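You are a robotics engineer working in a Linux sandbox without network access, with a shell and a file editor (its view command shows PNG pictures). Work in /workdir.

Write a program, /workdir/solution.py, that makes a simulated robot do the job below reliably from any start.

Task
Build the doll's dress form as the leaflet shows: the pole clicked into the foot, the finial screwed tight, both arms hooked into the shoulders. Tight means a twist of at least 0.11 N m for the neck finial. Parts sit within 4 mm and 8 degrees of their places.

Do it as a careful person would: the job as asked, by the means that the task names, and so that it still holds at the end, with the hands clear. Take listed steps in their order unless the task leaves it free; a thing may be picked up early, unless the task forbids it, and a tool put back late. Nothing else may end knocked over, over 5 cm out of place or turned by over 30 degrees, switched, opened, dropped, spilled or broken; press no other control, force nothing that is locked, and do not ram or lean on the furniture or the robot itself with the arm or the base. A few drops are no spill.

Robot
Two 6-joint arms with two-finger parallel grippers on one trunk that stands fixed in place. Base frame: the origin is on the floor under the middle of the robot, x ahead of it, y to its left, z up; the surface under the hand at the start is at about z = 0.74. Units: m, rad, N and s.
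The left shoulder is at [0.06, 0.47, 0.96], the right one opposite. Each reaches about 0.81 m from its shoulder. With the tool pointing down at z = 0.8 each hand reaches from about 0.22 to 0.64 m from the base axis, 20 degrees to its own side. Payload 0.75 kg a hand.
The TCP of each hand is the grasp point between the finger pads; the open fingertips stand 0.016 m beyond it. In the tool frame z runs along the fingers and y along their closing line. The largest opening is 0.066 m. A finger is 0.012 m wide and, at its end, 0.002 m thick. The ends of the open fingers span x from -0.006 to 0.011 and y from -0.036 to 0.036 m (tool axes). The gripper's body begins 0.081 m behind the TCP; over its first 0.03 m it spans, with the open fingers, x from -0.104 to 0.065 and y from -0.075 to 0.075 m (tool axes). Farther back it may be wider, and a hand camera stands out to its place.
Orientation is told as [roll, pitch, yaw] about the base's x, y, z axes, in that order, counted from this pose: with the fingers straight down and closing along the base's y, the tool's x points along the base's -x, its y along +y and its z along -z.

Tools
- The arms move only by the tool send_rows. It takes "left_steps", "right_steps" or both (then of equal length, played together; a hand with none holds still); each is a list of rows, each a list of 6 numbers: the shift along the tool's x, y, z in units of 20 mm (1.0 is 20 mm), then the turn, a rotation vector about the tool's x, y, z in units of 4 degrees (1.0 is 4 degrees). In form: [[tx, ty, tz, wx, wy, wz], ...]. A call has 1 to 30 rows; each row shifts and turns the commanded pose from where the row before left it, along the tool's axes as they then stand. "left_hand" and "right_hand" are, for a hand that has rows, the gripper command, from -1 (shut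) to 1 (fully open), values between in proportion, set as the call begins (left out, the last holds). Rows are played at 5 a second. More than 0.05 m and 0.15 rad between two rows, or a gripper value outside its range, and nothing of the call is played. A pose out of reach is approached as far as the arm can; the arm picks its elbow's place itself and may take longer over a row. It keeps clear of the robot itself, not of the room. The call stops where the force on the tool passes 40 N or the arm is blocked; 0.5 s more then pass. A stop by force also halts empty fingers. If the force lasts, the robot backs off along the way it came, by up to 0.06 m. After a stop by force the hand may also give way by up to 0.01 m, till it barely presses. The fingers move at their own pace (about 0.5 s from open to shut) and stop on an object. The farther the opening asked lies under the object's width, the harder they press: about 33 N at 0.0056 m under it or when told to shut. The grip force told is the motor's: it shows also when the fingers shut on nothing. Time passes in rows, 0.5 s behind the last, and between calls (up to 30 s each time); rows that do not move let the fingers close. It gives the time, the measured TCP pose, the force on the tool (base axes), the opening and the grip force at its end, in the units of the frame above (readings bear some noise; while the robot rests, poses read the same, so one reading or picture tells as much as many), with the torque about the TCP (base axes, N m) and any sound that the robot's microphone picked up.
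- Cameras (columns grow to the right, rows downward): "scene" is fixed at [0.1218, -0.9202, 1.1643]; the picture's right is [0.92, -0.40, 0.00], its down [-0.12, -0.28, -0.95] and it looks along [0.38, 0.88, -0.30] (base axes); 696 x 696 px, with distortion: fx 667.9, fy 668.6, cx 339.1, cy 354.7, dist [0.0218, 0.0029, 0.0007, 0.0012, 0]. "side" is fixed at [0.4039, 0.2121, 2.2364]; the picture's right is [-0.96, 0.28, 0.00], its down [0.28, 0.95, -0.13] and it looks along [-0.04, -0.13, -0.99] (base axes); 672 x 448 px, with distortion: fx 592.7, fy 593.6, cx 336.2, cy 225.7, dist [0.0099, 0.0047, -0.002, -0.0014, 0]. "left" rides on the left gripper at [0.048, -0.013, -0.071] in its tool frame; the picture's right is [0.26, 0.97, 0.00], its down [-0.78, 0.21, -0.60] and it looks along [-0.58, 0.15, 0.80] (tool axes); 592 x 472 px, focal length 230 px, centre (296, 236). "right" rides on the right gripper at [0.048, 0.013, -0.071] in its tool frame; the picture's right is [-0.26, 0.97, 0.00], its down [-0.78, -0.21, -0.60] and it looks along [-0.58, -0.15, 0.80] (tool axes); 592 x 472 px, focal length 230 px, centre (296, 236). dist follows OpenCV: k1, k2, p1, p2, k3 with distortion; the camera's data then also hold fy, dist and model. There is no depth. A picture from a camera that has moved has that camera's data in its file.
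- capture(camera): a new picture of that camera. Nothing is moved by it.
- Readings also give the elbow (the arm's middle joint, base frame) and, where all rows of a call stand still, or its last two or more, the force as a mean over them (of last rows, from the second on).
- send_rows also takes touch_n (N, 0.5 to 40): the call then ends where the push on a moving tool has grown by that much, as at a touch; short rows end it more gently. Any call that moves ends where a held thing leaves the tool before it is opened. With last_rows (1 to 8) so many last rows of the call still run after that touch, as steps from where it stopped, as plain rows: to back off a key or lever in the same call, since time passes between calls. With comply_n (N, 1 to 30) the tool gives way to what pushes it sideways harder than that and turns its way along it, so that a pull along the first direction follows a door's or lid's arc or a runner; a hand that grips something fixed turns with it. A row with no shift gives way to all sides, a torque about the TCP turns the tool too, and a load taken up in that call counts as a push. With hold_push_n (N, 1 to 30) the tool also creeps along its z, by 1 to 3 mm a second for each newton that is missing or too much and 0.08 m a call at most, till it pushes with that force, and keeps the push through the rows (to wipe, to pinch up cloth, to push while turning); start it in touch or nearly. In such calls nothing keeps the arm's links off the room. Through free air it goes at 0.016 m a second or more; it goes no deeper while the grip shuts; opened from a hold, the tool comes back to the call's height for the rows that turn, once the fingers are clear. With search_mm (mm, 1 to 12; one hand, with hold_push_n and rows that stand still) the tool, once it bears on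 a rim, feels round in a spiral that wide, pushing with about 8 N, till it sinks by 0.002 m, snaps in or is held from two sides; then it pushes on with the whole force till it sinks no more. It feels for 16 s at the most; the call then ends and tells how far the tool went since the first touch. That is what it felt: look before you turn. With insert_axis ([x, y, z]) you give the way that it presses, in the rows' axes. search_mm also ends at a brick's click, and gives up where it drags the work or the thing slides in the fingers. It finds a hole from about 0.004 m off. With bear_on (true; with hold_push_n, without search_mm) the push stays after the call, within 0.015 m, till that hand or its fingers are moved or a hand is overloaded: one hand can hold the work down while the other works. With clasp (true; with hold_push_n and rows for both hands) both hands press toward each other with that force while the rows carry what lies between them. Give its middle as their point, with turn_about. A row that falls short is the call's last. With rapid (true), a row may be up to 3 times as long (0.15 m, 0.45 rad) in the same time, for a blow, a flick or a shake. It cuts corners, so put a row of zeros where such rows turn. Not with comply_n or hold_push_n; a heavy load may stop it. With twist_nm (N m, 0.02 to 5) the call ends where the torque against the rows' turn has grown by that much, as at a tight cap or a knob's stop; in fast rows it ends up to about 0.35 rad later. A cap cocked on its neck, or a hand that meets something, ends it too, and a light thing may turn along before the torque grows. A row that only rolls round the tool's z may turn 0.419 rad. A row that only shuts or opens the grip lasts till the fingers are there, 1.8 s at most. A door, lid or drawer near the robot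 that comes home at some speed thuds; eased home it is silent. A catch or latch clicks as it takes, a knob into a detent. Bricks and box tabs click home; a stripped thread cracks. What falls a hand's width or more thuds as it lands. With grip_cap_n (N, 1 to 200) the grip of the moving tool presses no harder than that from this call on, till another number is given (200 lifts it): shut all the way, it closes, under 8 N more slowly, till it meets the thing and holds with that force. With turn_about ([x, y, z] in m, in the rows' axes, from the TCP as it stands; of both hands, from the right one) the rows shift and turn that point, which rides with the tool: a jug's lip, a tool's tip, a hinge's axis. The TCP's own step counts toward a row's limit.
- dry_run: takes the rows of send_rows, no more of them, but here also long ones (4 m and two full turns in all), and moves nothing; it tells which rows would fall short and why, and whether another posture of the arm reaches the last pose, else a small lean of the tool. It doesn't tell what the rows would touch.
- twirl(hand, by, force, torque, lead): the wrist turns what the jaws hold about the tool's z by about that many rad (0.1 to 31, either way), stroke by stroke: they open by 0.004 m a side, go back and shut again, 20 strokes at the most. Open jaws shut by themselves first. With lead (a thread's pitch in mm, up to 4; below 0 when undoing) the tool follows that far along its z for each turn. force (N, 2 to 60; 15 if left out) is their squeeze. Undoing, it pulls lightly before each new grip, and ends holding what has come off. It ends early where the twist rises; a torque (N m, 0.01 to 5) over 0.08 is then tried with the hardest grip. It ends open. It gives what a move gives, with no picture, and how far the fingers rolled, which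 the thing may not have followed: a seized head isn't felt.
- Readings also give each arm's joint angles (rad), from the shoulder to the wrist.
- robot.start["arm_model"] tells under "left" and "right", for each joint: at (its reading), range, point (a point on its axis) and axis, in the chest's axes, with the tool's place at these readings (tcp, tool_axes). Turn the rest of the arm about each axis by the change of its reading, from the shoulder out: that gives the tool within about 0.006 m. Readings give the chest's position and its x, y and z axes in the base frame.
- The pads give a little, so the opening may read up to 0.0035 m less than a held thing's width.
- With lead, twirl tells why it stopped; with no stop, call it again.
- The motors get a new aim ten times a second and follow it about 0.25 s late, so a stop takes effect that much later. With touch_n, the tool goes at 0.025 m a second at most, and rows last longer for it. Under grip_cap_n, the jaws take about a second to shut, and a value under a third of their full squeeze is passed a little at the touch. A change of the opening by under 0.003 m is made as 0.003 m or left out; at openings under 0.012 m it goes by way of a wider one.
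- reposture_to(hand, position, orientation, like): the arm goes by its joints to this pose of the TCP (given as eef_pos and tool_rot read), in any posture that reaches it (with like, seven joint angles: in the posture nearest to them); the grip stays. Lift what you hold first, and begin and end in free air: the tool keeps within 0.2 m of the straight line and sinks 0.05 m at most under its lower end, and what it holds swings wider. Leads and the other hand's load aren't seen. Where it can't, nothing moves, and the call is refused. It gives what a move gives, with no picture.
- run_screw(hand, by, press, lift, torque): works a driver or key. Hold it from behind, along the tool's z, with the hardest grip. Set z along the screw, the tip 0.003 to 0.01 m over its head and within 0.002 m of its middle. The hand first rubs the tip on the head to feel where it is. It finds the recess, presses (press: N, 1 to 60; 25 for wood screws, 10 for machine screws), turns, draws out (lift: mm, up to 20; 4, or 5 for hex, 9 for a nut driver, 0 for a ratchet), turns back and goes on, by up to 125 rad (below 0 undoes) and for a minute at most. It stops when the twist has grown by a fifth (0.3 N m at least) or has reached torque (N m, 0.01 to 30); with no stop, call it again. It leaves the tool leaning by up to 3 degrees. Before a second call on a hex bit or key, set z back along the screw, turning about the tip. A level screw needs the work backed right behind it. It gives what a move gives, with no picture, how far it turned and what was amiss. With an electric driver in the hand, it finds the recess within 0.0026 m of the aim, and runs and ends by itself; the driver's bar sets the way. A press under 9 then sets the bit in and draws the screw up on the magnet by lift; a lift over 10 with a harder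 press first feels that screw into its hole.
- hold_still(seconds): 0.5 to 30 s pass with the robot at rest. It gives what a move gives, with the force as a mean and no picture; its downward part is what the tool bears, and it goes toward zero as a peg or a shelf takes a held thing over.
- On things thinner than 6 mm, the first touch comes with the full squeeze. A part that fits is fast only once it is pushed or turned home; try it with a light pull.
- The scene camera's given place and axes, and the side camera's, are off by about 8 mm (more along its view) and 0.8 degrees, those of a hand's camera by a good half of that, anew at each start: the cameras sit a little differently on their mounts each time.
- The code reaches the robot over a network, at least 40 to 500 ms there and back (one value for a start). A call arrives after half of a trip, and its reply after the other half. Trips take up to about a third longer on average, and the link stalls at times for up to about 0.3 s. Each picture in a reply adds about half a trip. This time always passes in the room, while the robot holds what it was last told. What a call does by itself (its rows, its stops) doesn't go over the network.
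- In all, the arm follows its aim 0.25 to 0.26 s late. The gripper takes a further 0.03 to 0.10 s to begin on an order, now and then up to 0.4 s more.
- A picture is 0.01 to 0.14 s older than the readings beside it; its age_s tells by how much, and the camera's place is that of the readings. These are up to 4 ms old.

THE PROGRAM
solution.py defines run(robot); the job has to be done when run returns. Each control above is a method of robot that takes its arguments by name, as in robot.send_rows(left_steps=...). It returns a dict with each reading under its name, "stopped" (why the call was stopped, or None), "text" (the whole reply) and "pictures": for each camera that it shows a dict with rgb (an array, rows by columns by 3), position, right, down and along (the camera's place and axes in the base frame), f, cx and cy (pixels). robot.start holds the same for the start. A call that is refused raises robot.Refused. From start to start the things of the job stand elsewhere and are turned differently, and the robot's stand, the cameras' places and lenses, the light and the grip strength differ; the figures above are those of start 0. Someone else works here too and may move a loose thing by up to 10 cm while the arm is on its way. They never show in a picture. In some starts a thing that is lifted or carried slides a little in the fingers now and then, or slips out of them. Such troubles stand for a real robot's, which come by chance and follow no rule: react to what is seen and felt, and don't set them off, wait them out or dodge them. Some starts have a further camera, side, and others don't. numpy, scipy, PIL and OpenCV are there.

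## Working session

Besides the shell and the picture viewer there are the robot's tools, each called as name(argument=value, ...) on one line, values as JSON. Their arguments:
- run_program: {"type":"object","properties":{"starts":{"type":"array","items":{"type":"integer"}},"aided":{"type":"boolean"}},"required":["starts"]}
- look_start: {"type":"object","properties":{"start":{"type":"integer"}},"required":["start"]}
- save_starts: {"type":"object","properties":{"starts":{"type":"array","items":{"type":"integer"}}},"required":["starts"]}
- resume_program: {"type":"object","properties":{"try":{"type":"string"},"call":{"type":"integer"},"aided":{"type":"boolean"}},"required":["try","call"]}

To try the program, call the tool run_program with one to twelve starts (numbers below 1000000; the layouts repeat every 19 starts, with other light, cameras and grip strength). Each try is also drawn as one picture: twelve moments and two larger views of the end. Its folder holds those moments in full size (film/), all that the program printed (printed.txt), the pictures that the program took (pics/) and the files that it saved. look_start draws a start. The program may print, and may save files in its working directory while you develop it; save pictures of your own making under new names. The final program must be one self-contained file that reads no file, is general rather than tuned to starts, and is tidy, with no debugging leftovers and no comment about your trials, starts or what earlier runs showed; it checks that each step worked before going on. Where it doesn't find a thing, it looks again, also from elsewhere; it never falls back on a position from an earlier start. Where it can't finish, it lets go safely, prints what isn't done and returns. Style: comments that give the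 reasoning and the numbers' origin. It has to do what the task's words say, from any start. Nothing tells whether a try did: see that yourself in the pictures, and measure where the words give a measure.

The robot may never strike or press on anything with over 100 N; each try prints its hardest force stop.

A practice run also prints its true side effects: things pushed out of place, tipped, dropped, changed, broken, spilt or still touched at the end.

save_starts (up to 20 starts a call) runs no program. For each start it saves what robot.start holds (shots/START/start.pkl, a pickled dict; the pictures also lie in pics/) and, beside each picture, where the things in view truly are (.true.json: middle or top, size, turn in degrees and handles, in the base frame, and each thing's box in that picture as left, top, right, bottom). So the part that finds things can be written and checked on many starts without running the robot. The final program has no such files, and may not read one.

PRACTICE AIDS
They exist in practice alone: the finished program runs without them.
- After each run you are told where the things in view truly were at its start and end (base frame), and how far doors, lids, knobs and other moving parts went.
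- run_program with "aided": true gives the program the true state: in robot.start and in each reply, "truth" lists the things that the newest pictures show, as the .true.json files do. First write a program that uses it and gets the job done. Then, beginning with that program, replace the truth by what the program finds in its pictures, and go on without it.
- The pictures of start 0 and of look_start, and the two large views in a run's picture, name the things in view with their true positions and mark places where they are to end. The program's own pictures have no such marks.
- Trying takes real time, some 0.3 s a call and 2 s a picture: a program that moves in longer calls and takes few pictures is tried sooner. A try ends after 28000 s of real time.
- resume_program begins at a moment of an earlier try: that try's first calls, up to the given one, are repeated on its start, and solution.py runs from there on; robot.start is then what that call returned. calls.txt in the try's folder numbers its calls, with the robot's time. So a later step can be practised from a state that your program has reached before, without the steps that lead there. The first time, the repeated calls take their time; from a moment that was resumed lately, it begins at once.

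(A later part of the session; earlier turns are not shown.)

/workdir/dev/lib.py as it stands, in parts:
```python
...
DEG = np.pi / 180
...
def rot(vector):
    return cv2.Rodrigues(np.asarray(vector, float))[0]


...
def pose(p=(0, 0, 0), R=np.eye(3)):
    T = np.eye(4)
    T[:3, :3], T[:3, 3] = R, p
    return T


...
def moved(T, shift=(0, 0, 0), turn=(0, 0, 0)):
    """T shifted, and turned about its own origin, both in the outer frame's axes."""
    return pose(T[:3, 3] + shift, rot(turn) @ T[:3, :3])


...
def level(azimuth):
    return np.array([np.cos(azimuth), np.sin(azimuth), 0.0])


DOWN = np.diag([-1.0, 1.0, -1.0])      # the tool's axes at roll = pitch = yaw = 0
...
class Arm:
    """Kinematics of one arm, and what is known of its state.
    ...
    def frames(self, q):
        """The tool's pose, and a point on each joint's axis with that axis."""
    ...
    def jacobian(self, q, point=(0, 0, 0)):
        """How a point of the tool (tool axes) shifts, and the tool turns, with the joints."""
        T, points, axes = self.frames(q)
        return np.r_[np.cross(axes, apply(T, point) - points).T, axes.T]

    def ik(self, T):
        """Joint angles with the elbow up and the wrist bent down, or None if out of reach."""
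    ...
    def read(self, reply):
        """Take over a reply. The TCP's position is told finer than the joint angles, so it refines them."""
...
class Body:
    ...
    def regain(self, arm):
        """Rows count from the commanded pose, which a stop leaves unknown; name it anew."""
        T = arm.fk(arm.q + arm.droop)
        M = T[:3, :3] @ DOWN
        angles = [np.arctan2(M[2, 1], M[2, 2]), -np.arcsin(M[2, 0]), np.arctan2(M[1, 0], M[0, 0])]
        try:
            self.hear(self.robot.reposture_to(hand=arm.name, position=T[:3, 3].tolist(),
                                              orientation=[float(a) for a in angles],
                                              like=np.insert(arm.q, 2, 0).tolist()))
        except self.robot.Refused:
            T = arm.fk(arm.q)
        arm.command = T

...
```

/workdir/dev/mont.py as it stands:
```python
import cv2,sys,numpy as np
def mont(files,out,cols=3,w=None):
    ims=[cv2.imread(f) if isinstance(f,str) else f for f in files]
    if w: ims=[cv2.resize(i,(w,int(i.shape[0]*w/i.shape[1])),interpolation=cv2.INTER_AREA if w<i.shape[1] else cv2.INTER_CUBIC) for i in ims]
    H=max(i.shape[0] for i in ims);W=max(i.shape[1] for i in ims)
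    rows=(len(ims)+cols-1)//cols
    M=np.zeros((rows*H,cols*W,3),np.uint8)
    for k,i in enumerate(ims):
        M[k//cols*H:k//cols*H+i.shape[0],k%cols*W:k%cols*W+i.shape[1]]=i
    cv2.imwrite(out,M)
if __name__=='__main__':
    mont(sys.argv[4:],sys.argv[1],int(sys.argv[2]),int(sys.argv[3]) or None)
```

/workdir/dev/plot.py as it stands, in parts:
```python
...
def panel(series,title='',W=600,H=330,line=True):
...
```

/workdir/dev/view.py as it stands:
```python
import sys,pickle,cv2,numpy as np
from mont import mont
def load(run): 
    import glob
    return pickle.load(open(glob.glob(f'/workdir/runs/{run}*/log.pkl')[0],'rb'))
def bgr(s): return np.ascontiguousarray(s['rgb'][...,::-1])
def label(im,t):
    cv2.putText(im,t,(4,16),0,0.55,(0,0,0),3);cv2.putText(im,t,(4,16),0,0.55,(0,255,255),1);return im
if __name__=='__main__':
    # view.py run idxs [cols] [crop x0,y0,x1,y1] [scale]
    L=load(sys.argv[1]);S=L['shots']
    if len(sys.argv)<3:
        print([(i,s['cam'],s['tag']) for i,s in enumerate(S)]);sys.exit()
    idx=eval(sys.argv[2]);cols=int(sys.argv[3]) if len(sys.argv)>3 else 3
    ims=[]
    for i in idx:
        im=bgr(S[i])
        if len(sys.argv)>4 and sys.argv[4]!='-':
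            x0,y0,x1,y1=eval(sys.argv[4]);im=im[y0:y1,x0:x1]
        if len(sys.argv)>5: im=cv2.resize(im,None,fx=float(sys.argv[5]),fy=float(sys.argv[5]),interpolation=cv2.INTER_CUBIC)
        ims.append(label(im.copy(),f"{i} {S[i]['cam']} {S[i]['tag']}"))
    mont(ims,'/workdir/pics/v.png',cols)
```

run_program(starts=[0,1,2,13], aided=true)

```text
start 0: the program ran to its end; ended at 412 s after 176 calls; force stops 0; side effects: none; picture: runs/027_start0/film.png
truly, at the start (base frame, m): dress form foot middle [0.43, 0.06, 0.754], turned -90.0 degrees; pole sleeve middle [0.524, -0.291, 0.77], turned 80.0 degrees; hip block middle [0.3, 0.245, 0.768], turned -90.0 degrees; waist disc middle [0.3, 0.38, 0.749], turned -90.0 degrees; waist block middle [0.4, 0.245, 0.759], turned -90.0 degrees; waist disc middle [0.421, 0.375, 0.749], turned -115.0 degrees; chest block middle [0.5, 0.245, 0.763], turned -90.0 degrees; shoulder block middle [0.5, 0.38, 0.755], turned -90.0 degrees; neck block middle [0.5, -0.21, 0.757], turned -90.0 degrees; padded arm middle [0.365, -0.173, 0.753], turned -90.0 degrees; padded arm middle [0.365, -0.258, 0.753], turned -90.0 degrees; square pole middle [0.402, -0.09, 0.762], turned -90.0 degrees; neck finial middle [0.5, -0.15, 0.761], turned -90.0 degrees; form block tray middle [0.4, 0.31, 0.746], turned -90.0 degrees; form fittings tray middle [0.4, -0.19, 0.748], turned -90.0 degrees
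truly, at the end (base frame, m): dress form foot middle [0.43, 0.06, 0.754], turned -91.0 degrees; pole sleeve middle [0.524, -0.291, 0.77], turned 80.0 degrees; hip block middle [0.3, 0.245, 0.768], turned -90.0 degrees; waist disc middle [0.3, 0.38, 0.749], turned -90.0 degrees; waist block middle [0.4, 0.245, 0.759], turned -90.0 degrees; waist disc middle [0.421, 0.375, 0.749], turned -115.0 degrees; chest block middle [0.5, 0.245, 0.763], turned -90.0 degrees; shoulder block middle [0.5, 0.38, 0.755], turned -90.0 degrees; neck block middle [0.5, -0.21, 0.757], turned -90.0 degrees; padded arm middle [0.365, -0.173, 0.753], turned -90.0 degrees; padded arm middle [0.365, -0.258, 0.753], turned -90.0 degrees; square pole middle [0.43, 0.06, 0.879], turned -6.0 degrees; neck finial middle [0.5, -0.15, 0.761], turned -90.0 degrees; form block tray middle [0.4, 0.31, 0.746], turned -90.0 degrees; form fittings tray middle [0.4, -0.19, 0.748], turned -90.0 degrees; bobbin case middle [0.35, -0.57, 0.747], turned -90.0 degrees
Trouble: the pole was missed.
Trouble: the pole was missed.
Trouble: the pole was missed.
Trouble: the pole was missed.
Trouble: the pole was missed.
Trouble: the pole was missed.
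Trouble: the pole was missed.
Trouble: the pole was missed.
Trouble: the pole was missed.
Trouble: the pole was missed.
left: ['pole', 'sleeve', 'hip', 'lower disc', 'waist', 'upper disc', 'chest', 'shoulder', 'neck', 'finial', 'finial', 'first arm', 'second arm']

start 1: the program ran to its end; ended at 471 s after 213 calls; force stops 4, the hardest at 40 N; side effects: none; picture: runs/027_start1/film.png
truly, at the start (base frame, m): dress form foot middle [0.43, 0.01, 0.754], turned -90.0 degrees; pole sleeve middle [0.582, -0.277, 0.765], turned -15.0 degrees; hip block middle [0.3, 0.195, 0.768], turned -90.0 degrees; waist disc middle [0.341, 0.337, 0.749], turned 38.0 degrees; waist block middle [0.4, 0.195, 0.759], turned -90.0 degrees; waist disc middle [0.404, 0.433, 0.744], turned -176.0 degrees; chest block middle [0.5, 0.195, 0.763], turned -90.0 degrees; shoulder block middle [0.498, 0.309, 0.755], turned 28.0 degrees; neck block middle [0.493, -0.279, 0.757], turned 42.0 degrees; padded arm middle [0.365, -0.223, 0.753], turned -90.0 degrees; padded arm middle [0.365, -0.308, 0.753], turned -90.0 degrees; square pole middle [0.402, -0.14, 0.762], turned -90.0 degrees; neck finial middle [0.5, -0.2, 0.761], turned -90.0 degrees; form block tray middle [0.4, 0.26, 0.746], turned -90.0 degrees; form fittings tray middle [0.4, -0.24, 0.748], turned -90.0 degrees
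truly, at the end (base frame, m): dress form foot middle [0.43, 0.012, 0.754], turned -94.0 degrees; pole sleeve middle [0.582, -0.277, 0.765], turned -15.0 degrees; hip block middle [0.3, 0.195, 0.768], turned -90.0 degrees; waist disc middle [0.341, 0.337, 0.749], turned 38.0 degrees; waist block middle [0.4, 0.195, 0.759], turned -90.0 degrees; waist disc middle [0.404, 0.433, 0.744], turned -176.0 degrees; chest block middle [0.5, 0.195, 0.763], turned -90.0 degrees; shoulder block middle [0.498, 0.309, 0.755], turned 28.0 degrees; neck block middle [0.493, -0.279, 0.757], turned 42.0 degrees; padded arm middle [0.365, -0.223, 0.753], turned -90.0 degrees; padded arm middle [0.365, -0.308, 0.753], turned -90.0 degrees; square pole middle [0.431, 0.012, 0.879], turned -94.0 degrees; neck finial middle [0.5, -0.2, 0.761], turned -90.0 degrees; form block tray middle [0.4, 0.26, 0.746], turned -90.0 degrees; form fittings tray middle [0.4, -0.24, 0.748], turned -90.0 degrees; bobbin case middle [0.35, -0.62, 0.747], turned -90.0 degrees
Trouble: the pole was missed.
Trouble: the pole did not click.
Trouble: the pole was missed.
Trouble: the pole was missed.
Trouble: the pole was missed.
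Trouble: the pole did not click.
Trouble: the pole did not click.
Trouble: the pole was missed.
Trouble: the pole was missed.
Trouble: the pole was missed.
left: ['pole', 'sleeve', 'hip', 'lower disc', 'waist', 'upper disc', 'chest', 'shoulder', 'neck', 'finial', 'finial', 'first arm', 'second arm']

start 2: the program ran to its end; ended at 489 s after 205 calls; force stops 1, the hardest at 40 N; side effects: none; picture: runs/027_start2/film.png
truly, at the start (base frame, m): dress form foot middle [0.48, 0.01, 0.754], turned -90.0 degrees; pole sleeve middle [0.631, -0.392, 0.765], turned 12.0 degrees; hip block middle [0.35, 0.195, 0.768], turned -90.0 degrees; waist disc middle [0.36, 0.336, 0.749], turned 158.0 degrees; waist block middle [0.45, 0.195, 0.759], turned -90.0 degrees; waist disc middle [0.461, 0.327, 0.749], turned 59.0 degrees; chest block middle [0.55, 0.195, 0.763], turned -90.0 degrees; shoulder block middle [0.55, 0.33, 0.755], turned -90.0 degrees; neck block middle [0.643, -0.331, 0.752], turned -19.0 degrees; padded arm middle [0.415, -0.223, 0.753], turned -90.0 degrees; padded arm middle [0.415, -0.308, 0.753], turned -90.0 degrees; square pole middle [0.452, -0.14, 0.762], turned -90.0 degrees; neck finial middle [0.55, -0.2, 0.761], turned -90.0 degrees; form block tray middle [0.45, 0.26, 0.746], turned -90.0 degrees; form fittings tray middle [0.45, -0.24, 0.748], turned -90.0 degrees
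truly, at the end (base frame, m): dress form foot middle [0.479, 0.01, 0.754], turned -92.0 degrees; pole sleeve middle [0.631, -0.392, 0.765], turned 12.0 degrees; hip block middle [0.35, 0.195, 0.768], turned -90.0 degrees; waist disc middle [0.36, 0.336, 0.749], turned 158.0 degrees; waist block middle [0.45, 0.195, 0.759], turned -90.0 degrees; waist disc middle [0.461, 0.327, 0.749], turned 59.0 degrees; chest block middle [0.55, 0.195, 0.763], turned -90.0 degrees; shoulder block middle [0.55, 0.33, 0.755], turned -90.0 degrees; neck block middle [0.643, -0.331, 0.752], turned -19.0 degrees; padded arm middle [0.415, -0.223, 0.753], turned -90.0 degrees; padded arm middle [0.415, -0.308, 0.753], turned -90.0 degrees; square pole middle [0.479, 0.01, 0.879], turned -92.0 degrees; neck finial middle [0.55, -0.2, 0.761], turned -90.0 degrees; form block tray middle [0.45, 0.26, 0.746], turned -90.0 degrees; form fittings tray middle [0.45, -0.24, 0.748], turned -90.0 degrees; hem guide middle [0.325, -0.664, 0.748], turned -90.0 degrees
Trouble: the pole was missed.
Trouble: the pole did not click.
Trouble: the pole was missed.
Trouble: the pole was missed.
Trouble: the pole was missed.
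Trouble: the pole was missed.
Trouble: the pole was missed.
Trouble: the pole was missed.
Trouble: the pole was missed.
Trouble: the pole did not click.
left: ['pole', 'sleeve', 'hip', 'lower disc', 'waist', 'upper disc', 'chest', 'shoulder', 'neck', 'finial', 'finial', 'first arm', 'second arm']

start 13: the program ran to its end; ended at 565 s after 289 calls; force stops 10, the hardest at 46 N; side effects: none; picture: runs/027_start13/film.png
truly, at the start (base frame, m): dress form foot middle [0.53, 0.06, 0.754], turned -90.0 degrees; pole sleeve middle [0.639, -0.387, 0.765], turned 135.0 degrees; hip block middle [0.4, 0.245, 0.768], turned -90.0 degrees; waist disc middle [0.444, 0.385, 0.749], turned -98.0 degrees; waist block middle [0.5, 0.245, 0.759], turned -90.0 degrees; waist disc middle [0.521, 0.408, 0.749], turned 89.0 degrees; chest block middle [0.6, 0.245, 0.763], turned -90.0 degrees; shoulder block middle [0.601, 0.396, 0.755], turned -93.0 degrees; neck block middle [0.618, -0.223, 0.757], turned 88.0 degrees; padded arm middle [0.465, -0.172, 0.753], turned -90.0 degrees; padded arm middle [0.465, -0.257, 0.753], turned -90.0 degrees; square pole middle [0.502, -0.09, 0.762], turned -90.0 degrees; neck finial middle [0.6, -0.15, 0.761], turned -90.0 degrees; form block tray middle [0.5, 0.31, 0.746], turned -90.0 degrees; form fittings tray middle [0.5, -0.19, 0.748], turned -90.0 degrees
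truly, at the end (base frame, m): dress form foot middle [0.53, 0.057, 0.754], turned -84.0 degrees; pole sleeve middle [0.639, -0.387, 0.765], turned 135.0 degrees; hip block middle [0.4, 0.245, 0.768], turned -90.0 degrees; waist disc middle [0.444, 0.385, 0.749], turned -98.0 degrees; waist block middle [0.5, 0.245, 0.759], turned -90.0 degrees; waist disc middle [0.521, 0.408, 0.749], turned 89.0 degrees; chest block middle [0.6, 0.245, 0.763], turned -90.0 degrees; shoulder block middle [0.601, 0.396, 0.755], turned -93.0 degrees; neck block middle [0.618, -0.223, 0.757], turned 88.0 degrees; padded arm middle [0.465, -0.172, 0.753], turned -90.0 degrees; padded arm middle [0.465, -0.257, 0.753], turned -90.0 degrees; square pole middle [0.53, 0.057, 0.879], turned 11.0 degrees; neck finial middle [0.6, -0.15, 0.761], turned -90.0 degrees; form block tray middle [0.5, 0.31, 0.746], turned -90.0 degrees; form fittings tray middle [0.5, -0.19, 0.748], turned -90.0 degrees; bobbin case middle [0.45, -0.57, 0.747], turned -90.0 degrees
Trouble: the pole was missed.
Trouble: the pole did not click.
Trouble: the pole did not click.
Trouble: the pole did not click.
Trouble: the pole was missed.
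Trouble: the pole did not click.
Trouble: the pole did not click.
Trouble: the pole did not click.
Trouble: the pole was missed.
Trouble: the pole was missed.
left: ['pole', 'sleeve', 'hip', 'lower disc', 'waist', 'upper disc', 'chest', 'shoulder', 'neck', 'finial', 'finial', 'first arm', 'second arm']
```

```bash
cd /workdir/runs && head -22 027_start0/dbg.txt | cut -c1-200; echo; head -40 027_start13/dbg.txt | grep -v '^ \|^$\|^Lost\|^Stuck' | cut -c1-200; cat /workdir/dev/exp/e4.py | head -40; cd /workdir/dev; python3 - <<'E'
from view import *
np.set_printoptions(precision=3,suppress=True,linewidth=200)
for run in ('027_start0','027_start2'):
    L=load(run)
    for i,(k,a,r) in enumerate(L['calls']):
        if 44<i<66 and k=='send_rows':
            h='left' if 'left_steps' in a else 'right'
            print(i+1,h[0],len(a[h+'_steps']),a.get(h+'_hand'),r[h+'_eef_pos'],r[h+'_force'],r[h+'_finger_gap'],r[h+'_grip_force'],r['stopped'],r.get('heard'))
E
```

```text
[26 46] survey missing [] 28
[26 46] == stand_pole pole
[26 46] plan right w 0.18 tilt 80 az 176 91 drop 0
[35 73] picked gap 9.2 from 30
[41 88] compare [ 0.6  0.4 26.6] r[-0.1 -0.1 -0. ] sup [91. 96. 93. 73. 81. 75.] F [-7.8 -5.9  2.8]
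[42 90] trim True [ 0.4 -0.  22.2] r[-0.1 -0.1 -0. ]
[46 97] CK stand_pole_pole
[46 97] done [0.43, 0.06, 0.879] y0 t0 | foot [0.43, 0.06, 0.754] y-90 t0 [429.6  60.7 738.5] r[ 0.5 -0.1 90.5]
[46 97] == click_pole pole
[48 101] free_hands Traceback (most recent call last):
  File "solution.py", line 1715, in g
    r=f(s,*a,**k)
  File "solution.py", line 1391, in click_pole
    raise Lost("the pole was missed")
<run_path>.Lost: the pole was missed

[57 126] seated pole True 0.76 [  2.2   0.6   1.9 -11.8  -4.8 -21.1]
[57 126] == click_pole pole
[60 132] free_hands Traceback (most recent call last):
  File "solution.py", line 1715, in g
    r=f(s,*a,**k)
  File "solution.py", line 1391, in click_pole

[26 45] survey missing ['pole'] 28
[52 103] survey missing [] 52
[52 103] search pole [371.9 -90.  761.6] r[-127.2   -0.3 -127.3] [0.502, -0.09, 0.762] y-90 t90
[52 103] == stand_pole pole
[60 129] picked gap 9.2 from 30
[60 129] put pole [ 347.4 -397.1  751.8] r[-126.1   -2.5 -126.1]
[66 140] plan right w 0.10 tilt 65 az -178 91 drop 0
[74 153] picked gap 9.2 from 30
[79 166] compare [ 3.2  2.9 24.9] r[ 0.7 -2.5 -0.7] sup [92. 89. 91. 79. 84. 77.] F [11.5  6.8  0.4]
[82 171] trim True [ 0.2 -0.6 23. ] r[-0.   0.  -0.1]
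[87 176] compare [ 1.  -1.7 18.1] r[-0.4 -0.2 -0.3] sup [95. 91. 91. 82. 87. 73.] F [25.1 16.6 -5.6]
[89 180] trim True [-0.3 -0.3 24.1] r[-0.1 -0.  -0. ]
[94 185] compare [-0.8 -1.3 24.4] r[-0.2  0.1 -0. ] sup [93. 98. 98. 79. 85. 75.] F [-12.4  -7.7  -4.1]
[100 194] trim True [-0.2  1.1 23. ] r[ 0.2  0.  -0.3]
[104 201] CK stand_pole_pole
[104 201] done [0.53, 0.06, 0.879] y1 t0 | foot [0.53, 0.06, 0.754] y-90 t0 [528.6  59.8 740.6] r[ 0.8  0.1 90.5]
[104 201] == click_pole pole
[106 205] free_hands Traceback (most recent call last):
<run_path>.Lost: the pole was missed
[115 228] seated pole True 0.65 [  0.2  -0.4   0.6 -16.2  -5.4 -14.1]
[115 228] == click_pole pole
[125 242] free_hands Traceback (most recent call last):
<run_path>.Stuck: the pole did not click
[134 263] seated pole True 0.61 [ -0.1  -0.1   0.7 -11.3  -6.9  -6. ]
[134 263] == click_pole pole
[143 277] STOPPED stopped in row 2 (left hand): the force on the tool passed its limit at 40 N (the readings are from after the stop); the commanded pose is now the measured one
[145 279] STOPPED stopped in row 3 (left hand): the force on the tool passed its limit at 41 N (the readings are from after the stop); the commanded pose is now the measured one
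[147 281] STOPPED stopped in row 3 (left hand): the force on the tool passed its limit at 40 N (the readings are from after the stop); the commanded pose is now the measured one
[149 283] free_hands Traceback (most recent call last):
def run(robot):
    b,_=begin(robot,Bench,('011','in'));L,R=b.arms;foot,pole=b.foot,b.pole
    try:
        b.grip(R,.03);R.held=None;b.built[pole]=pose(.009*Z);b.look(L);print(tr('pole'),tr('foot'))
        az=heading(R.tool[:3,2]);G=backed(hand_pose(apply(foot.pose,.044*Z),az,60*DEG),.009)
        print('ease',R.ease(G),'room',b.clearance([G],b.obstacles(R),.03))
        b.glide(R,G);print(b.trim(R,G,across=1*MM));b.grip(R,0);print('gap',R.gap,tr('pole'));T0=R.tool;q0=R.ik(R.command)
        for lead in np.arange(.02,.2,.02):
            b.send(R,[R.fk(q0+lead*np.eye(6)[1])]*2);print('%.2f'%lead,err(R,T0),R.force,b.reply.get('heard'))
            if 'heard' in b.reply or R.force[2]>30: break
        b.look(L);print(tr('pole'),tr('foot'))
        b.send(R,[R.fk(q0)]*3);print(err(R,T0),R.force)
        b.travel(L,b.home(L))
        T0=R.tool;G=moved(T0,[-.09,0,0])
        b.glide(R,G,.008,free=False);scene();print('moved',err(R,G),R.force,tr('pole'),tr('foot'))
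        b.glide(R,G,.008,free=False);scene();print('moved',err(R,G),R.force,tr('pole'),tr('foot'))
        foot.pose=moved(foot.pose,(R.tool-T0)[:3,3]*[1,1,0])
        b.grip(R,.04);b.glide(R,backed(R.tool,.06));v=b.look(R);print(tr('pole'),tr('foot'))
        b.watch(L,apply(foot.pose,.05*Z),35*DEG,reach=.2);v2=b.look(L)
        foot.pose,s=fit(b.form(),foot.pose,[v,v2],[3*MM,3*MM,1e-6,1e-6,1e-6,3*DEG]);print(show(foot.pose),s)
        keep(b,'pole')
    except Exception: traceback.print_exc(file=sys.stdout)
    save(b)
46 r 2 -0.09090909090909094 [0.4327, 0.05, 0.873] [-1.2, -1.2, -0.1] 0.03 0.1 None None
47 l 9 None [0.4349, 0.0686, 0.7884] [-0.7, 1.2, 0.8] 0.0659 0.1 None None
48 l 2 -1.0 [0.4351, 0.0685, 0.7886] [-2.3, 0.8, 1.1] 0.0227 32.7 None None
49 r 2 0.5151515151515151 [0.4327, 0.0501, 0.8732] [-1.7, -1.3, -0.3] 0.05 0.0 None None
50 l 2 0.29393939393939394 [0.435, 0.0685, 0.7884] [-6.0, 3.4, 3.6] 0.0427 0.1 None None
51 l 7 None [0.4333, 0.1109, 0.8092] [6.3, -3.9, -6.5] 0.0427 0.1 None None
52 l 24 None [0.3278, 0.299, 0.9832] [6.3, -2.9, -0.3] 0.0427 0.0 None None
53 r 28 None [0.3279, -0.3028, 0.9842] [1.3, 3.0, 0.5] 0.05 0.1 None None
54 l 18 1.0 [0.3852, 0.2167, 0.977] [2.6, -1.2, 1.2] 0.0656 0.0 None None
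56 r 13 1.0 [0.3063, -0.0457, 0.9819] [0.0, 0.6, 0.5] 0.0659 0.0 None None
58 l 10 -0.09090909090909094 [0.4338, 0.1019, 0.8093] [-2.6, 2.1, 2.8] 0.0297 0.0 None None
59 l 5 None [0.4336, 0.0682, 0.7876] [-8.0, 5.8, 4.6] 0.0297 0.1 None None
60 l 2 -1.0 [0.4344, 0.0683, 0.7879] [-6.7, 4.5, 4.0] 0.0227 33.2 None None
61 r 2 1.0 [0.3058, -0.0448, 0.9824] [-0.2, -0.9, 0.9] 0.0659 0.0 None None
62 l 2 0.29393939393939394 [0.4345, 0.068, 0.7879] [-2.5, 2.2, 2.2] 0.0427 0.1 None None
63 l 7 None [0.4329, 0.1112, 0.8076] [9.2, -4.3, -7.8] 0.0427 0.1 None None
64 l 24 None [0.3266, 0.2989, 0.9828] [4.0, -1.4, 1.3] 0.0427 0.0 None None
65 r 13 None [0.3285, -0.3005, 0.9826] [6.7, 3.2, 0.0] 0.0659 0.1 None None
66 l 18 1.0 [0.3843, 0.2165, 0.9752] [2.2, 0.1, 1.6] 0.0656 0.0 None None
46 l 4 None [0.4846, 0.0203, 0.7898] [6.9, -5.7, -2.4] 0.066 0.1 None None
47 l 2 -1.0 [0.4853, 0.0207, 0.79] [4.2, -4.0, 0.3] 0.0228 28.2 None None
48 r 2 0.5181818181818181 [0.466, 0.0134, 0.8675] [-0.5, -3.1, 0.1] 0.0501 0.0 None None
49 l 2 0.2969696969696971 [0.4844, 0.0204, 0.7906] [2.4, -2.4, 0.3] 0.0428 0.0 None None
50 l 7 None [0.4795, 0.0656, 0.8044] [1.2, -2.6, -5.1] 0.0428 0.0 None None
51 l 22 None [0.3296, 0.3001, 0.9849] [6.1, -4.1, 0.6] 0.0428 0.1 None None
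52 r 23 None [0.3317, -0.2961, 0.9822] [4.6, 3.9, -0.8] 0.0501 0.1 None None
53 l 17 1.0 [0.4284, 0.1733, 0.977] [-7.5, 2.4, -1.5] 0.0658 0.1 None None
55 r 14 1.0 [0.3307, -0.0857, 0.978] [0.1, -3.0, -1.7] 0.066 0.1 None None
57 r 30 -0.09090909090909094 [0.4575, -0.0326, 0.8028] [-9.9, -6.8, 5.7] 0.0299 0.1 None None
58 r 4 -0.09090909090909094 [0.4661, -0.034, 0.8018] [-4.5, -4.2, 1.5] 0.0299 0.3 None None
59 r 5 None [0.476, -0.0001, 0.786] [-3.1, -2.9, 3.6] 0.0299 0.1 None None
60 r 4 None [0.4777, -0.0013, 0.7866] [0.0, 0.6, 0.1] 0.0299 0.0 None None
61 r 2 -1.0 [0.4775, -0.0019, 0.7858] [2.3, 0.6, 0.1] 0.0097 28.1 None None
62 r 2 None [0.4775, -0.002, 0.7856] [-2.8, -1.8, 4.9] 0.0094 27.6 None None
63 r 2 None [0.4777, -0.0019, 0.7853] [-10.6, -9.3, 15.0] 0.0094 27.7 None None
64 r 2 None [0.478, -0.0017, 0.7848] [-12.5, -14.1, 23.2] 0.0094 27.8 None None
65 r 2 None [0.4783, -0.0017, 0.7843] [-17.1, -18.9, 31.4] 0.0094 27.7 None None
66 r 4 None [0.4779, -0.0017, 0.7848] [3.9, -0.7, 1.3] 0.0097 27.8 None None
```

```bash
cd /workdir/dev; grep -h -A14 '^gap' ../runs/01[23]_start0/printed.txt | cut -c1-200 | head -24; python3 - <<'E'
from view import *
np.set_printoptions(precision=4,suppress=True,linewidth=200)
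for run in ('027_start0','027_start1','027_start2','027_start13'):
    L=load(run)
    print(run,[(i+1,r['heard']) for i,(k,a,r) in enumerate(L['calls']) if r.get('heard')])
L=load('027_start13')
for i,(k,a,r) in enumerate(L['calls']):
        if (80<i<104 or 116<i<126) and k=='send_rows':
            h='left' if 'left_steps' in a else 'right'
            print(i+1,h[0],len(a[h+'_steps']),a.get(h+'_hand'),r[h+'_eef_pos'],r[h+'_force'],r[h+'_finger_gap'],r[h+'_joint angles'][1],r['stopped'],r.get('heard'))
E
```

```text
027_start0 []
027_start1 []
027_start2 []
027_start13 []
82 r 4 None [0.5369, 0.0432, 0.9027] [-3.3, -1.3, -1.6] 0.0092 1.054 None None
83 r 6 None [0.5386, 0.0443, 0.8972] [-12.8, -8.7, 2.1] 0.0092 1.075 None None
84 r 5 None [0.5376, 0.0437, 0.8986] [-2.5, -1.8, -3.9] 0.0092 1.072 None None
85 r 4 None [0.5366, 0.0427, 0.8975] [25.1, 16.6, -5.6] 0.0092 1.065 None None
88 r 4 None [0.5372, 0.0439, 0.9052] [18.0, 13.8, -3.4] 0.0092 1.063 None None
89 r 4 None [0.5373, 0.0437, 0.9035] [-11.5, -7.2, -1.1] 0.0092 1.063 None None
90 r 6 None [0.5381, 0.0437, 0.8972] [-4.8, -3.2, 1.8] 0.0092 1.075 None None
91 r 5 None [0.5377, 0.0431, 0.9007] [1.2, 2.2, -4.1] 0.0092 1.066 None None
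92 r 4 None [0.5368, 0.0436, 0.9034] [-12.4, -7.7, -4.1] 0.0092 1.066 None None
95 r 4 None [0.5399, 0.0426, 0.9046] [10.8, 5.6, -0.9] 0.0092 1.066 None None
96 r 4 None [0.5384, 0.0419, 0.9028] [-13.6, -8.5, 0.1] 0.0092 1.068 None None
97 r 4 None [0.5385, 0.0421, 0.8999] [-3.6, -3.8, -2.6] 0.0092 1.068 None None
98 r 4 None [0.5382, 0.0438, 0.902] [7.5, 2.6, -2.9] 0.0092 1.068 None None
99 r 4 None [0.5391, 0.0422, 0.9014] [-1.9, -0.1, -2.7] 0.0092 1.068 None None
100 r 4 None [0.5383, 0.0432, 0.9019] [18.9, 11.2, -3.6] 0.0092 1.068 None None
101 r 6 None [0.5392, 0.0435, 0.8892] [-17.3, -10.4, 0.1] 0.0092 1.1 None None
102 r 4 None [0.5391, 0.0438, 0.8888] [-23.7, -16.0, 3.4] 0.0092 1.101 None None
103 r 6 None [0.5386, 0.0438, 0.8811] [4.8, 3.4, -0.1] 0.0092 1.112 None None
104 r 2 -0.09090909090909094 [0.539, 0.0434, 0.8787] [10.4, 7.3, -1.7] 0.03 1.112 None None
118 l 4 None [0.5239, 0.0637, 0.7856] [-4.7, 2.2, 0.9] 0.0297 0.915 None None
119 l 2 -1.0 [0.5244, 0.0636, 0.7861] [-1.2, -0.7, 0.6] 0.0096 0.915 None None
120 l 2 None [0.5244, 0.0637, 0.7861] [-9.2, 5.3, 7.0] 0.0096 0.915 None None
121 l 2 None [0.5247, 0.0637, 0.7859] [-9.0, 5.0, 14.4] 0.0096 0.918 None None
122 l 2 None [0.5249, 0.0636, 0.7855] [-8.0, 6.0, 20.4] 0.0096 0.922 None None
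123 l 2 None [0.5248, 0.0634, 0.7854] [-18.3, 10.6, 26.9] 0.0096 0.925 None None
124 l 2 None [0.5251, 0.0633, 0.7852] [-15.1, 11.9, 32.3] 0.0096 0.927 None None
125 l 4 None [0.5242, 0.0635, 0.7857] [6.9, -6.3, 0.5] 0.0096 0.92 None None
126 r 2 1.0 [0.4352, -0.071, 0.987] [-0.9, -0.1, -0.2] 0.066 0.213 None None
```

```bash
cd /workdir/runs; grep -l snap */printed.txt */calls.txt 2>/dev/null; for r in 011 012 013; do echo == $r; tail -22 ${r}_start0/printed.txt | cut -c1-220; done; cd ../dev; python3 - <<'E'
from view import *
L=load('027_start0')
k,a,r=L['calls'][44];print(r.keys());print(r['text'][-600:])
for s in L['shots']:
    t=s['truth'];t=t['things'] if isinstance(t,dict) else t
    print(s['n'],[(x['centre'],x['foot_top_z'],x['tilt']) for x in t if x['name']=='square pole'],end=' ')
    if s['n']>70: break
E
```

```text
012_start0/printed.txt
013_start0/printed.txt
014_start0/printed.txt
== 011
pole [273.6 -89.4 761.8] r[-0.  90.   0.2] 0.9777777777777777
True [-0.2 -0.2  0.2 -4.3 -1.2  1.6]
gap 0.0092
held [ -0.6  -0.6   2.3   9.6 -13.3   3.8] 0.9006622516556292
ease 0.4119188115154113 [ 0.7  0.8  1.4  1.8  0.9 -2.2]
True [ 0.1 -0.1  0.9 -2.2 -1.1  0.2]
held [-0.7  1.  -2.  -0.1  5.7  5.9] 0.8785310734463276 rel [ 0.8 -1.5 43.5] r[   0.6   -0.4 -179.9] [0.429, 0.061, 0.912] y1 t1
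False [ 0.7 -0.3 -1.2 -3.2  0.2 -2.2]
held [ 0.6  0.3 -0.1  0.6  4.9  2.2] 0.9024390243902439 rel [-0.1 -0.4 31.4] r[ -0.6   0.3 179.9] [0.43, 0.062, 0.9] y1 t0
True
CHECKPOINT over call 46 t=86
-0.005 [ 1.  -0.1  3.4  2.7 -1.6 -2.7] [-2.2 -0.9  2.5] rel [-0.2  1.2 26.2] r[  0.2  -0.1 179.8]
-0.012 [ 0.8 -0.6  1.7  3.9  2.1 -3.4] [ 2.2  0.5 -0.9] rel [ 0.2  0.6 17.5] r[  0.4   0.2 179.8]
-0.019 [ 0.1  0.2  2.9  2.8 -1.  -1. ] [-9.4 -7.5  2.4] rel [-0.6  0.2 11.8] r[  0.3  -0.1 179.9]
[0.43, 0.062, 0.882] y1 t1 [0.43, 0.06, 0.754] y-90 t0
CHECKPOINT in call 50 t=92
8 [ 1.5  1.8 -3.2 25.  -2.8 -0.5] [-12.5 -11.2  12.4] [-0.47, 0.05, -0.24]
[0.431, 0.064, 0.879] y1 t2 [0.43, 0.06, 0.754] y-90 t0
16 [ 2.9  5.3 -4.5 53.4 -3.6 -0.3] [-12.5 -11.5  19.4] [-0.42, 0.21, -0.26]
[0.433, 0.068, 0.878] y0 t4 [0.43, 0.06, 0.754] y-90 t0
24 [  5.2   8.4  -4.6  81.1 -11.   -0.3] [-16.2 -17.1  27.3] [-0.3, 0.35, -0.24]
[0.435, 0.071, 0.879] y0 t6 [0.43, 0.06, 0.755] y-90 t1
== 012
4 [ 0.9  0.8 -3.  16.1 -2.  -0. ] [-12.1 -10.4  10.2] []
[0.43, 0.063, 0.879] y1 t1 [0.43, 0.06, 0.754] y-90 t0
regained [ 1.   0.8 -2.8 17.3 -1.7  0.6]
pull [-0.7 -1.5 -2.6 -6.1  3.2  1.2] [13.3 12.1 -7.6] [0.429, 0.06, 0.879] y1 t1 [0.43, 0.06, 0.754] y-90 t0
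8 [ 1.  -0.2 -3.1 14.5 -0.8 -3.2] [-11.4 -10.1  11.9] []
[0.43, 0.062, 0.879] y1 t1 [0.43, 0.06, 0.754] y-90 t0
regained [ 1.2 -0.2 -3.  16.2 -0.4 -2.8]
pull [-0.6 -1.8 -2.7 -6.8  4.8 -4.1] [13.9 11.5 -6.4] [0.429, 0.06, 0.879] y1 t0 [0.43, 0.06, 0.754] y-90 t0
14 [ 2.4  1.2 -3.9 27.6  4.3 -5.8] [-9.2 -8.9 15.6] []
[0.432, 0.063, 0.879] y1 t2 [0.43, 0.06, 0.754] y-90 t0
regained [ 2.5  1.5 -3.6 31.9 10.3 -6. ]
pull [-1.4 -1.7 -2.9 -9.7  1.1  5.3] [ 6.3  5.3 -5.2] [0.428, 0.06, 0.879] y1 t1 [0.43, 0.06, 0.754] y-90 t0
  [69] heard: snap
24 [ 2.4  3.4 -5.1 56.9 -7.  -1.5] [-15.3 -16.1  24.7] ['heard']
[0.432, 0.066, 0.878] y0 t3 [0.43, 0.06, 0.754] y-90 t0
regained [ 2.1  3.4 -5.1 59.3  1.9 -1. ]
pull [  0.2  -2.7  -4.6 -10.1  10.6  -4.7] [ 4.7  5.  -4.9] [0.43, 0.059, 0.878] y1 t1 [0.43, 0.06, 0.754] y-90 t0
== 013
  [51] heard: snap
[ 3.   5.6 -4.4 59.  -5.8  1.5] [-14.7 -15.3  20.9] snap
[0.433, 0.068, 0.878] y0 t4 [0.43, 0.06, 0.754] y-90 t0
pull 0 [ 0.7 -1.4 -4.7  1.4  3.7  1.4] [ 4.9  4.8 -2.2] [0.43, 0.06, 0.878] y0 t0 [0.43, 0.06, 0.754] y-90 t0
pull 0.015 [ -0.   -2.8  -3.9 -22.4   9.5  -3.5] [14.1 11.  -9.8] [0.429, 0.058, 0.878] y0 t0 [0.43, 0.059, 0.754] y-90 t0
pull 0.03 [ -2.9  -4.6  -4.2 -43.3  18.7   1.3] [ 11.1   8.6 -16. ] [0.427, 0.056, 0.878] y1 t0 [0.427, 0.056, 0.754] y-89 t0
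pull 0.045 [ -4.2  -5.8  -3.9 -63.6  28.4   9.7] [ 14.1  11.  -22.2] [0.425, 0.055, 0.878] y1 t0 [0.425, 0.055, 0.754] y-89 t0
  [63] STOPPED stopped in row 11 (right hand): the force on the tool passed its limit at 40 N (the readings are from after the stop); the commanded pose is now the measured one
  [63] stops so far: 1, the hardest at 40 N
  [63] stopped in row 11 (right hand): the force on the tool passed its limit at 40 N (the readings are from after the stop); the commanded pose is now the measured one
  [64] stops so far: 1, the hardest at 40 N
moved [-75.2  -9.4  -4.1 -74.8  17.9  -3.7] [1.6 3.7 2.8] [0.354, 0.052, 0.878] y0 t0 [0.354, 0.052, 0.754] y-90 t0
  [66] stops so far: 1, the hardest at 40 N
down [-75.1  -4.4  -3.6   3.1   2.1 -11.6] [ 0.4 -9.2  4.9] [0.354, 0.057, 0.879] y0 t2 [0.354, 0.053, 0.755] y-90 t2
  [68] stops so far: 1, the hardest at 40 N
  [69] stops so far: 1, the hardest at 40 N
[0.354, 0.052, 0.878] y0 t0 [0.354, 0.052, 0.754] y-90 t0
dict_keys(['stopped', 'text', 'time_s', 'left_eef_pos', 'left_tool_rot', 'left_force', 'left_torque', 'left_finger_gap', 'left_grip_force', 'left_joint angles', 'left_elbow', 'right_eef_pos', 'right_tool_rot', 'right_force', 'right_torque', 'right_finger_gap', 'right_grip_force', 'right_joint angles', 'right_elbow', "right joints allow a turn about the tool's z of", 'chest position', 'chest axes'])
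_finger_gap: 0.0659
left_grip_force: 0.1
left_joint angles: [0.597, 0.4, 0.0, 2.012, 1.511, 0.401, -1.883]
left_elbow: [0.2021, 0.3741, 1.213]
right_eef_pos: [0.4327, 0.05, 0.873]
right_tool_rot: [-0.169, -1.409, 1.751]
right_force: [-0.7, -0.7, -0.2]
right_torque: [0.23, 0.04, 0.1]
right_finger_gap: 0.0089
right_grip_force: 32.9
right_joint angles: [0.712, 0.885, 0.0, 1.412, 1.957, 0.948, -2.391]
right_elbow: [0.2639, -0.294, 1.104]
right joints allow a turn about the tool's z of: [5.411, -0.524]
chest position: [-0.0, 0.0, 0.96]
chest axes: [[1.0, 0.0, 0.0], [0.0, 1.0, 0.0], [0.0, 0.0, 1.0]]
28 [([0.402, -0.09, 0.762], [0.75, 0.774], 90)] 40 [([0.431, 0.06, 0.906], [0.776, 1.035], 0)] 41 [([0.431, 0.06, 0.906], [0.777, 1.035], 0)] 55 [([0.43, 0.06, 0.879], [0.75, 1.008], 0)] 57 [([0.43, 0.06, 0.879], [0.75, 1.008], 0)] 67 [([0.43, 0.06, 0.879], [0.75, 1.008], 0)] 69 [([0.43, 0.06, 0.879], [0.75, 1.008], 0)] 80 [([0.43, 0.06, 0.879], [0.75, 1.008], 0)] 
```

```bash
cd /workdir/dev; cat > stiff.py <<'E'
from view import *
from lib import *
np.set_printoptions(precision=2,suppress=True,linewidth=200)
def replay(run):
    L=load(run);A={h:Arm(h,L['start']) for h in('left','right')};out=[]
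    for i,(k,a,r) in enumerate(L['calls']):
        for h,arm in A.items():
            if h+'_eef_pos' in r: arm.read(r)
            if k=='send_rows' and h+'_steps' in a:
                for row in np.array(a[h+'_steps']):
                    T=arm.command;arm.command=moved(T,T[:3,:3]@row[:3]*.02,T[:3,:3]@row[3:]*4*DEG)
                if not r['stopped']:
                    w=np.r_[r[h+'_force'],r[h+'_torque']]
                    out.append((i+1,h,arm.ik(arm.command)-arm.q,arm.jacobian(arm.q).T@w,w,arm.q.copy()))
            if k=='reposture_to' and a['hand']==h:
                o=a['orientation'];arm.command=pose(a['position'],rot(o[2]*Z)@rot(o[1]*Y)@rot(o[0]*X)@DOWN)
    return out
if __name__=='__main__':
    for run in sys.argv[1:]:
        o=replay(run);D=np.array([x[2] for x in o]);T=np.array([x[3] for x in o])
        s=[]
        for j in range(6):
            p=np.polyfit(D[:,j],T[:,j],1);s.append('K%d %.1f off %.1fmrad rms %.2f rng %.0f'%(j,-p[0],-p[1]/p[0]*1e3,np.std(T[:,j]-np.polyval(p,D[:,j])),np.ptp(D[:,j])*1e3))
        print(run,' | '.join(s))
E
python3 stiff.py 027_start0 027_start1 027_start2 027_start13
```

```text
027_start0 K0 -19.3 off -1.5mrad rms 0.92 rng 12 | K1 59.2 off 0.5mrad rms 0.94 rng 40 | K2 41.4 off 8.9mrad rms 1.84 rng 44 | K3 11.5 off -1.6mrad rms 0.29 rng 48 | K4 69.6 off 0.8mrad rms 1.18 rng 26 | K5 -0.2 off -41.6mrad rms 0.04 rng 40
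027_start1 K0 26.0 off 6.3mrad rms 1.00 rng 22 | K1 142.6 off -12.0mrad rms 2.06 rng 122 | K2 77.2 off -0.8mrad rms 2.08 rng 41 | K3 9.2 off -8.8mrad rms 0.31 rng 53 | K4 137.1 off 1.4mrad rms 1.34 rng 28 | K5 1.7 off -11.9mrad rms 0.08 rng 56
027_start2 K0 74.3 off 2.3mrad rms 0.69 rng 18 | K1 160.8 off -4.0mrad rms 1.48 rng 118 | K2 128.1 off 3.6mrad rms 1.71 rng 31 | K3 15.6 off -5.0mrad rms 0.31 rng 55 | K4 79.9 off 3.9mrad rms 0.94 rng 35 | K5 0.3 off -28.3mrad rms 0.06 rng 55
027_start13 K0 26.0 off 6.3mrad rms 1.00 rng 22 | K1 142.6 off -12.0mrad rms 2.06 rng 122 | K2 77.2 off -0.8mrad rms 2.08 rng 41 | K3 9.2 off -8.8mrad rms 0.31 rng 53 | K4 137.1 off 1.4mrad rms 1.34 rng 28 | K5 1.7 off -11.9mrad rms 0.08 rng 56
```

```bash
cd /workdir/dev; python3 - <<'E'
s=open('view.py').read()
s=s.replace("glob.glob(f'/workdir/runs/{run}*/log.pkl')[0]","(glob.glob(f'/workdir/runs/{run}/log.pkl')+glob.glob(f'/workdir/runs/{run}*/log.pkl'))[0]")
open('view.py','w').write(s)
E
python3 - <<'E'
from stiff import *
for run,rng in (('027_start2',range(60,67)),('027_start13',range(118,126))):
    for n,h,d,t,w,q in replay(run):
        if n in rng: print(n,h[0],'dq',(d*1e3).round(0),'tau',t,'w',w)
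    print(q)
for run in ('027_start2','027_start13','027_start1'):
    o=replay(run);s=''
    for j in range(6):
        dd=np.array([(b[2][j]-a[2][j],b[3][j]-a[3][j]) for a,b in zip(o,o[1:]) if a[1]==b[1] and np.abs(a[5]-b[5]).max()<.05])
        s+=' K%d %.0f/%.0f'%(j,-dd[:,0]@dd[:,1]/(dd[:,0]@dd[:,0]),-dd[:,1]@dd[:,1]/(dd[:,0]@dd[:,1]))
    print(run,len(dd),s)
E
```

```text
60 r dq [-3. -2.  5.  2. -1. -2.] tau [ 0.39 -0.2  -0.22  0.08  0.34  0.05] w [0.   0.6  0.1  0.22 0.09 0.14]
61 r dq [-1. -3.  6. 13. -3. -6.] tau [-0.45 -0.36 -0.65 -0.06  0.02 -0.13] w [ 2.3   0.6   0.1  -0.02  0.08  0.38]
62 r dq [-1. 16.  5.  9. -3. -4.] tau [ 0.75 -2.71 -0.92  0.04  0.98 -0.16] w [-2.8  -1.8   4.9   0.24 -0.14  0.19]
63 r dq [-0. 34.  7.  9. -7. -2.] tau [ 1.06 -6.95 -0.89 -0.07  1.97 -0.21] w [-10.6   -9.3   15.    -0.09  -0.24  -0.02]
64 r dq [  1.  51.   8.  -2. -12.   6.] tau [  0.1  -11.17  -2.25   0.1    2.68  -0.29] w [-12.5  -14.1   23.2   -0.18  -0.22   0.14]
65 r dq [  3.  67.  10.  -9. -20.  12.] tau [  0.06 -15.17  -3.11   0.44   3.73  -0.17] w [-17.1  -18.9   31.4   -0.04  -0.22  -0.04]
66 r dq [  1. -10.   8.  -6. -15.  10.] tau [-1.72 -1.55 -1.56  0.32  0.12 -0.12] w [ 3.9  -0.7   1.3   0.45 -0.01  0.4 ]
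[ 0.59 -0.25  2.14 -0.04  0.97  0.17]
118 l dq [ -4.  -7.   2.   4.   4. -10.] tau [ 0.79  0.36  1.31 -0.38  0.48 -0.01] w [-4.7   2.2   0.9   0.09 -0.05  0.1 ]
119 l dq [-3. -7.  3.  2.  4.  4.] tau [ 0.89 -0.19  0.07 -0.01  0.41  0.03] w [-1.2  -0.7   0.6  -0.04  0.08 -0.08]
120 l dq [-3. 13.  3.  2.  3.  2.] tau [ 1.46 -2.44  0.92 -0.38  1.76 -0.11] w [-9.2   5.3   7.   -0.07 -0.03 -0.18]
121 l dq [-1. 29.  6.  0. -3.  4.] tau [ 1.29 -6.95 -1.61  0.18  1.97 -0.24] w [-9.    5.   14.4   0.33 -0.25  0.04]
122 l dq [-1. 47.  7. -8. -5. 11.] tau [  0.42 -10.63  -3.69   0.85   2.36  -0.18] w [-8.    6.   20.4   0.25 -0.19  0.04]
123 l dq [  1.  63.  10.  -8. -13.   4.] tau [  2.38 -12.67  -2.45   0.6    4.2   -0.14] w [-18.3   10.6   26.9    0.11  -0.22   0.13]
124 l dq [  2.  81.  12. -12. -16.   6.] tau [  0.62 -16.31  -4.9    1.13   4.11  -0.29] w [-15.1   11.9   32.3    0.24  -0.29  -0.01]
125 l dq [ -1. -12.   5.  -7.  -7.  11.] tau [ 0.5  -2.02 -3.11  0.85  0.03 -0.1 ] w [ 6.9  -6.3   0.5  -0.36  0.04 -0.38]
[ 0.57 -0.26  2.14 -0.02  1.    0.21]
027_start2 46  K0 92/1199 K1 191/202 K2 141/4848 K3 26/84 K4 119/407 K5 1/116
027_start13 82  K0 56/18696 K1 155/172 K2 131/1603 K3 8/404 K4 172/1071 K5 3/42
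027_start1 51  K0 -17/-29824 K1 178/204 K2 471/1345 K3 13/187 K4 126/610 K5 5/57
```

```bash
cd /workdir/dev; cat plot.py | head -20; cat > an9.py <<'E'
from view import *
from lib import *
import glob
from plot import *
rows=[]
for run in sys.argv[1:]:
  for d in sorted(glob.glob('/workdir/runs/%s*'%run)):
    L=load(d.split('/')[-1]);A={h:Arm(h,L['start']) for h in('left','right')}
    for m in L['moves']:
        if m['k'].get('free',True) is False: continue
        a=A[m['arm']];T,P,_=a.frames(m['q']);h=lambda p:(p-a.shoulder)@level(a.side*m['q'][0])
        rows.append(dict(run=d.split('/')[-1],arm=m['arm'],d=m['goal']-m['q0'],q=m['q'],q0=m['q0'],goal=m['goal'],droop=m['droop'],fr=m['friction'],e=h(P[2]),w=h(P[3]),t=h(T[:3,3]),rows=m['rows'],n=m['n'],err=m['e']))
pickle.dump(rows,open('/tmp/rows.pkl','wb'));print(len(rows))
E
python3 an9.py 027
```

```text
import numpy as np,cv2
COL=[(200,0,0),(0,0,220),(0,150,0),(150,0,150),(0,140,200),(100,100,100),(200,150,0)]
def panel(series,title='',W=600,H=330,line=True):
    im=np.full((H,W,3),255,np.uint8)
    xs=np.concatenate([s[0] for s in series]);ys=np.concatenate([s[1] for s in series])
    x0,x1,y0,y1=xs.min(),xs.max()+1e-9,ys.min(),ys.max()+1e-9
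    T=lambda x,y:(int(45+(x-x0)/(x1-x0)*(W-55)),int(H-22-(y-y0)/(y1-y0)*(H-45)))
    for v in np.linspace(y0,y1,6): cv2.line(im,T(x0,v),T(x1,v),(225,)*3);cv2.putText(im,'%.3g'%v,(0,T(x0,v)[1]+4),0,0.38,(0,0,0))
    for v in np.linspace(x0,x1,7): cv2.line(im,T(v,y0),T(v,y1),(225,)*3);cv2.putText(im,'%.3g'%v,(T(v,y0)[0]-14,H-6),0,0.38,(0,0,0))
    for k,(x,y) in enumerate(series):
        P=[T(a,b) for a,b in zip(x,y)]
        for i,p in enumerate(P):
            cv2.circle(im,p,2,COL[k%7],-1)
            if line and i: cv2.line(im,P[i-1],p,COL[k%7],1,16)
    cv2.putText(im,title,(50,14),0,0.5,(0,0,0));return im
470
```

```bash
cd /workdir/dev; cat > an10.py <<'E'
from view import *
from plot import *
R=pickle.load(open('/tmp/rows.pkl','rb'));ims=[]
for j in (0,1,2,4):
  for xk in ('t','d'):
    S=[]
    for sg in (1,-1):
      for big in (1,0):
        r=[m for m in R if (sg*m['d'][j]>(.02 if big else .0015)) and (big or sg*m['d'][j]<.02) and m['rows']<(99 if big else 3) and (m['rows']<8 or j in(1,2) and 0)]
        lag=np.array([m['goal'][j]+m['droop'][j]+sg*m['fr'][j]-m['q'][j] for m in r])*1e3
        x=np.array([m['t'] if xk=='t' else np.clip(m['d'][j]*1e3,-60,60) for m in r])
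        S.append((x,np.clip(lag,-60,60)))
    ims.append(panel([s for s in S],'j%d lag vs %s (blue +big, red +small, green -big, purple -small)'%(j,xk),line=False,H=260))
mont(ims,'/workdir/pics/v.png',2)
E
python3 an10.py
```

```text
(no output)
```

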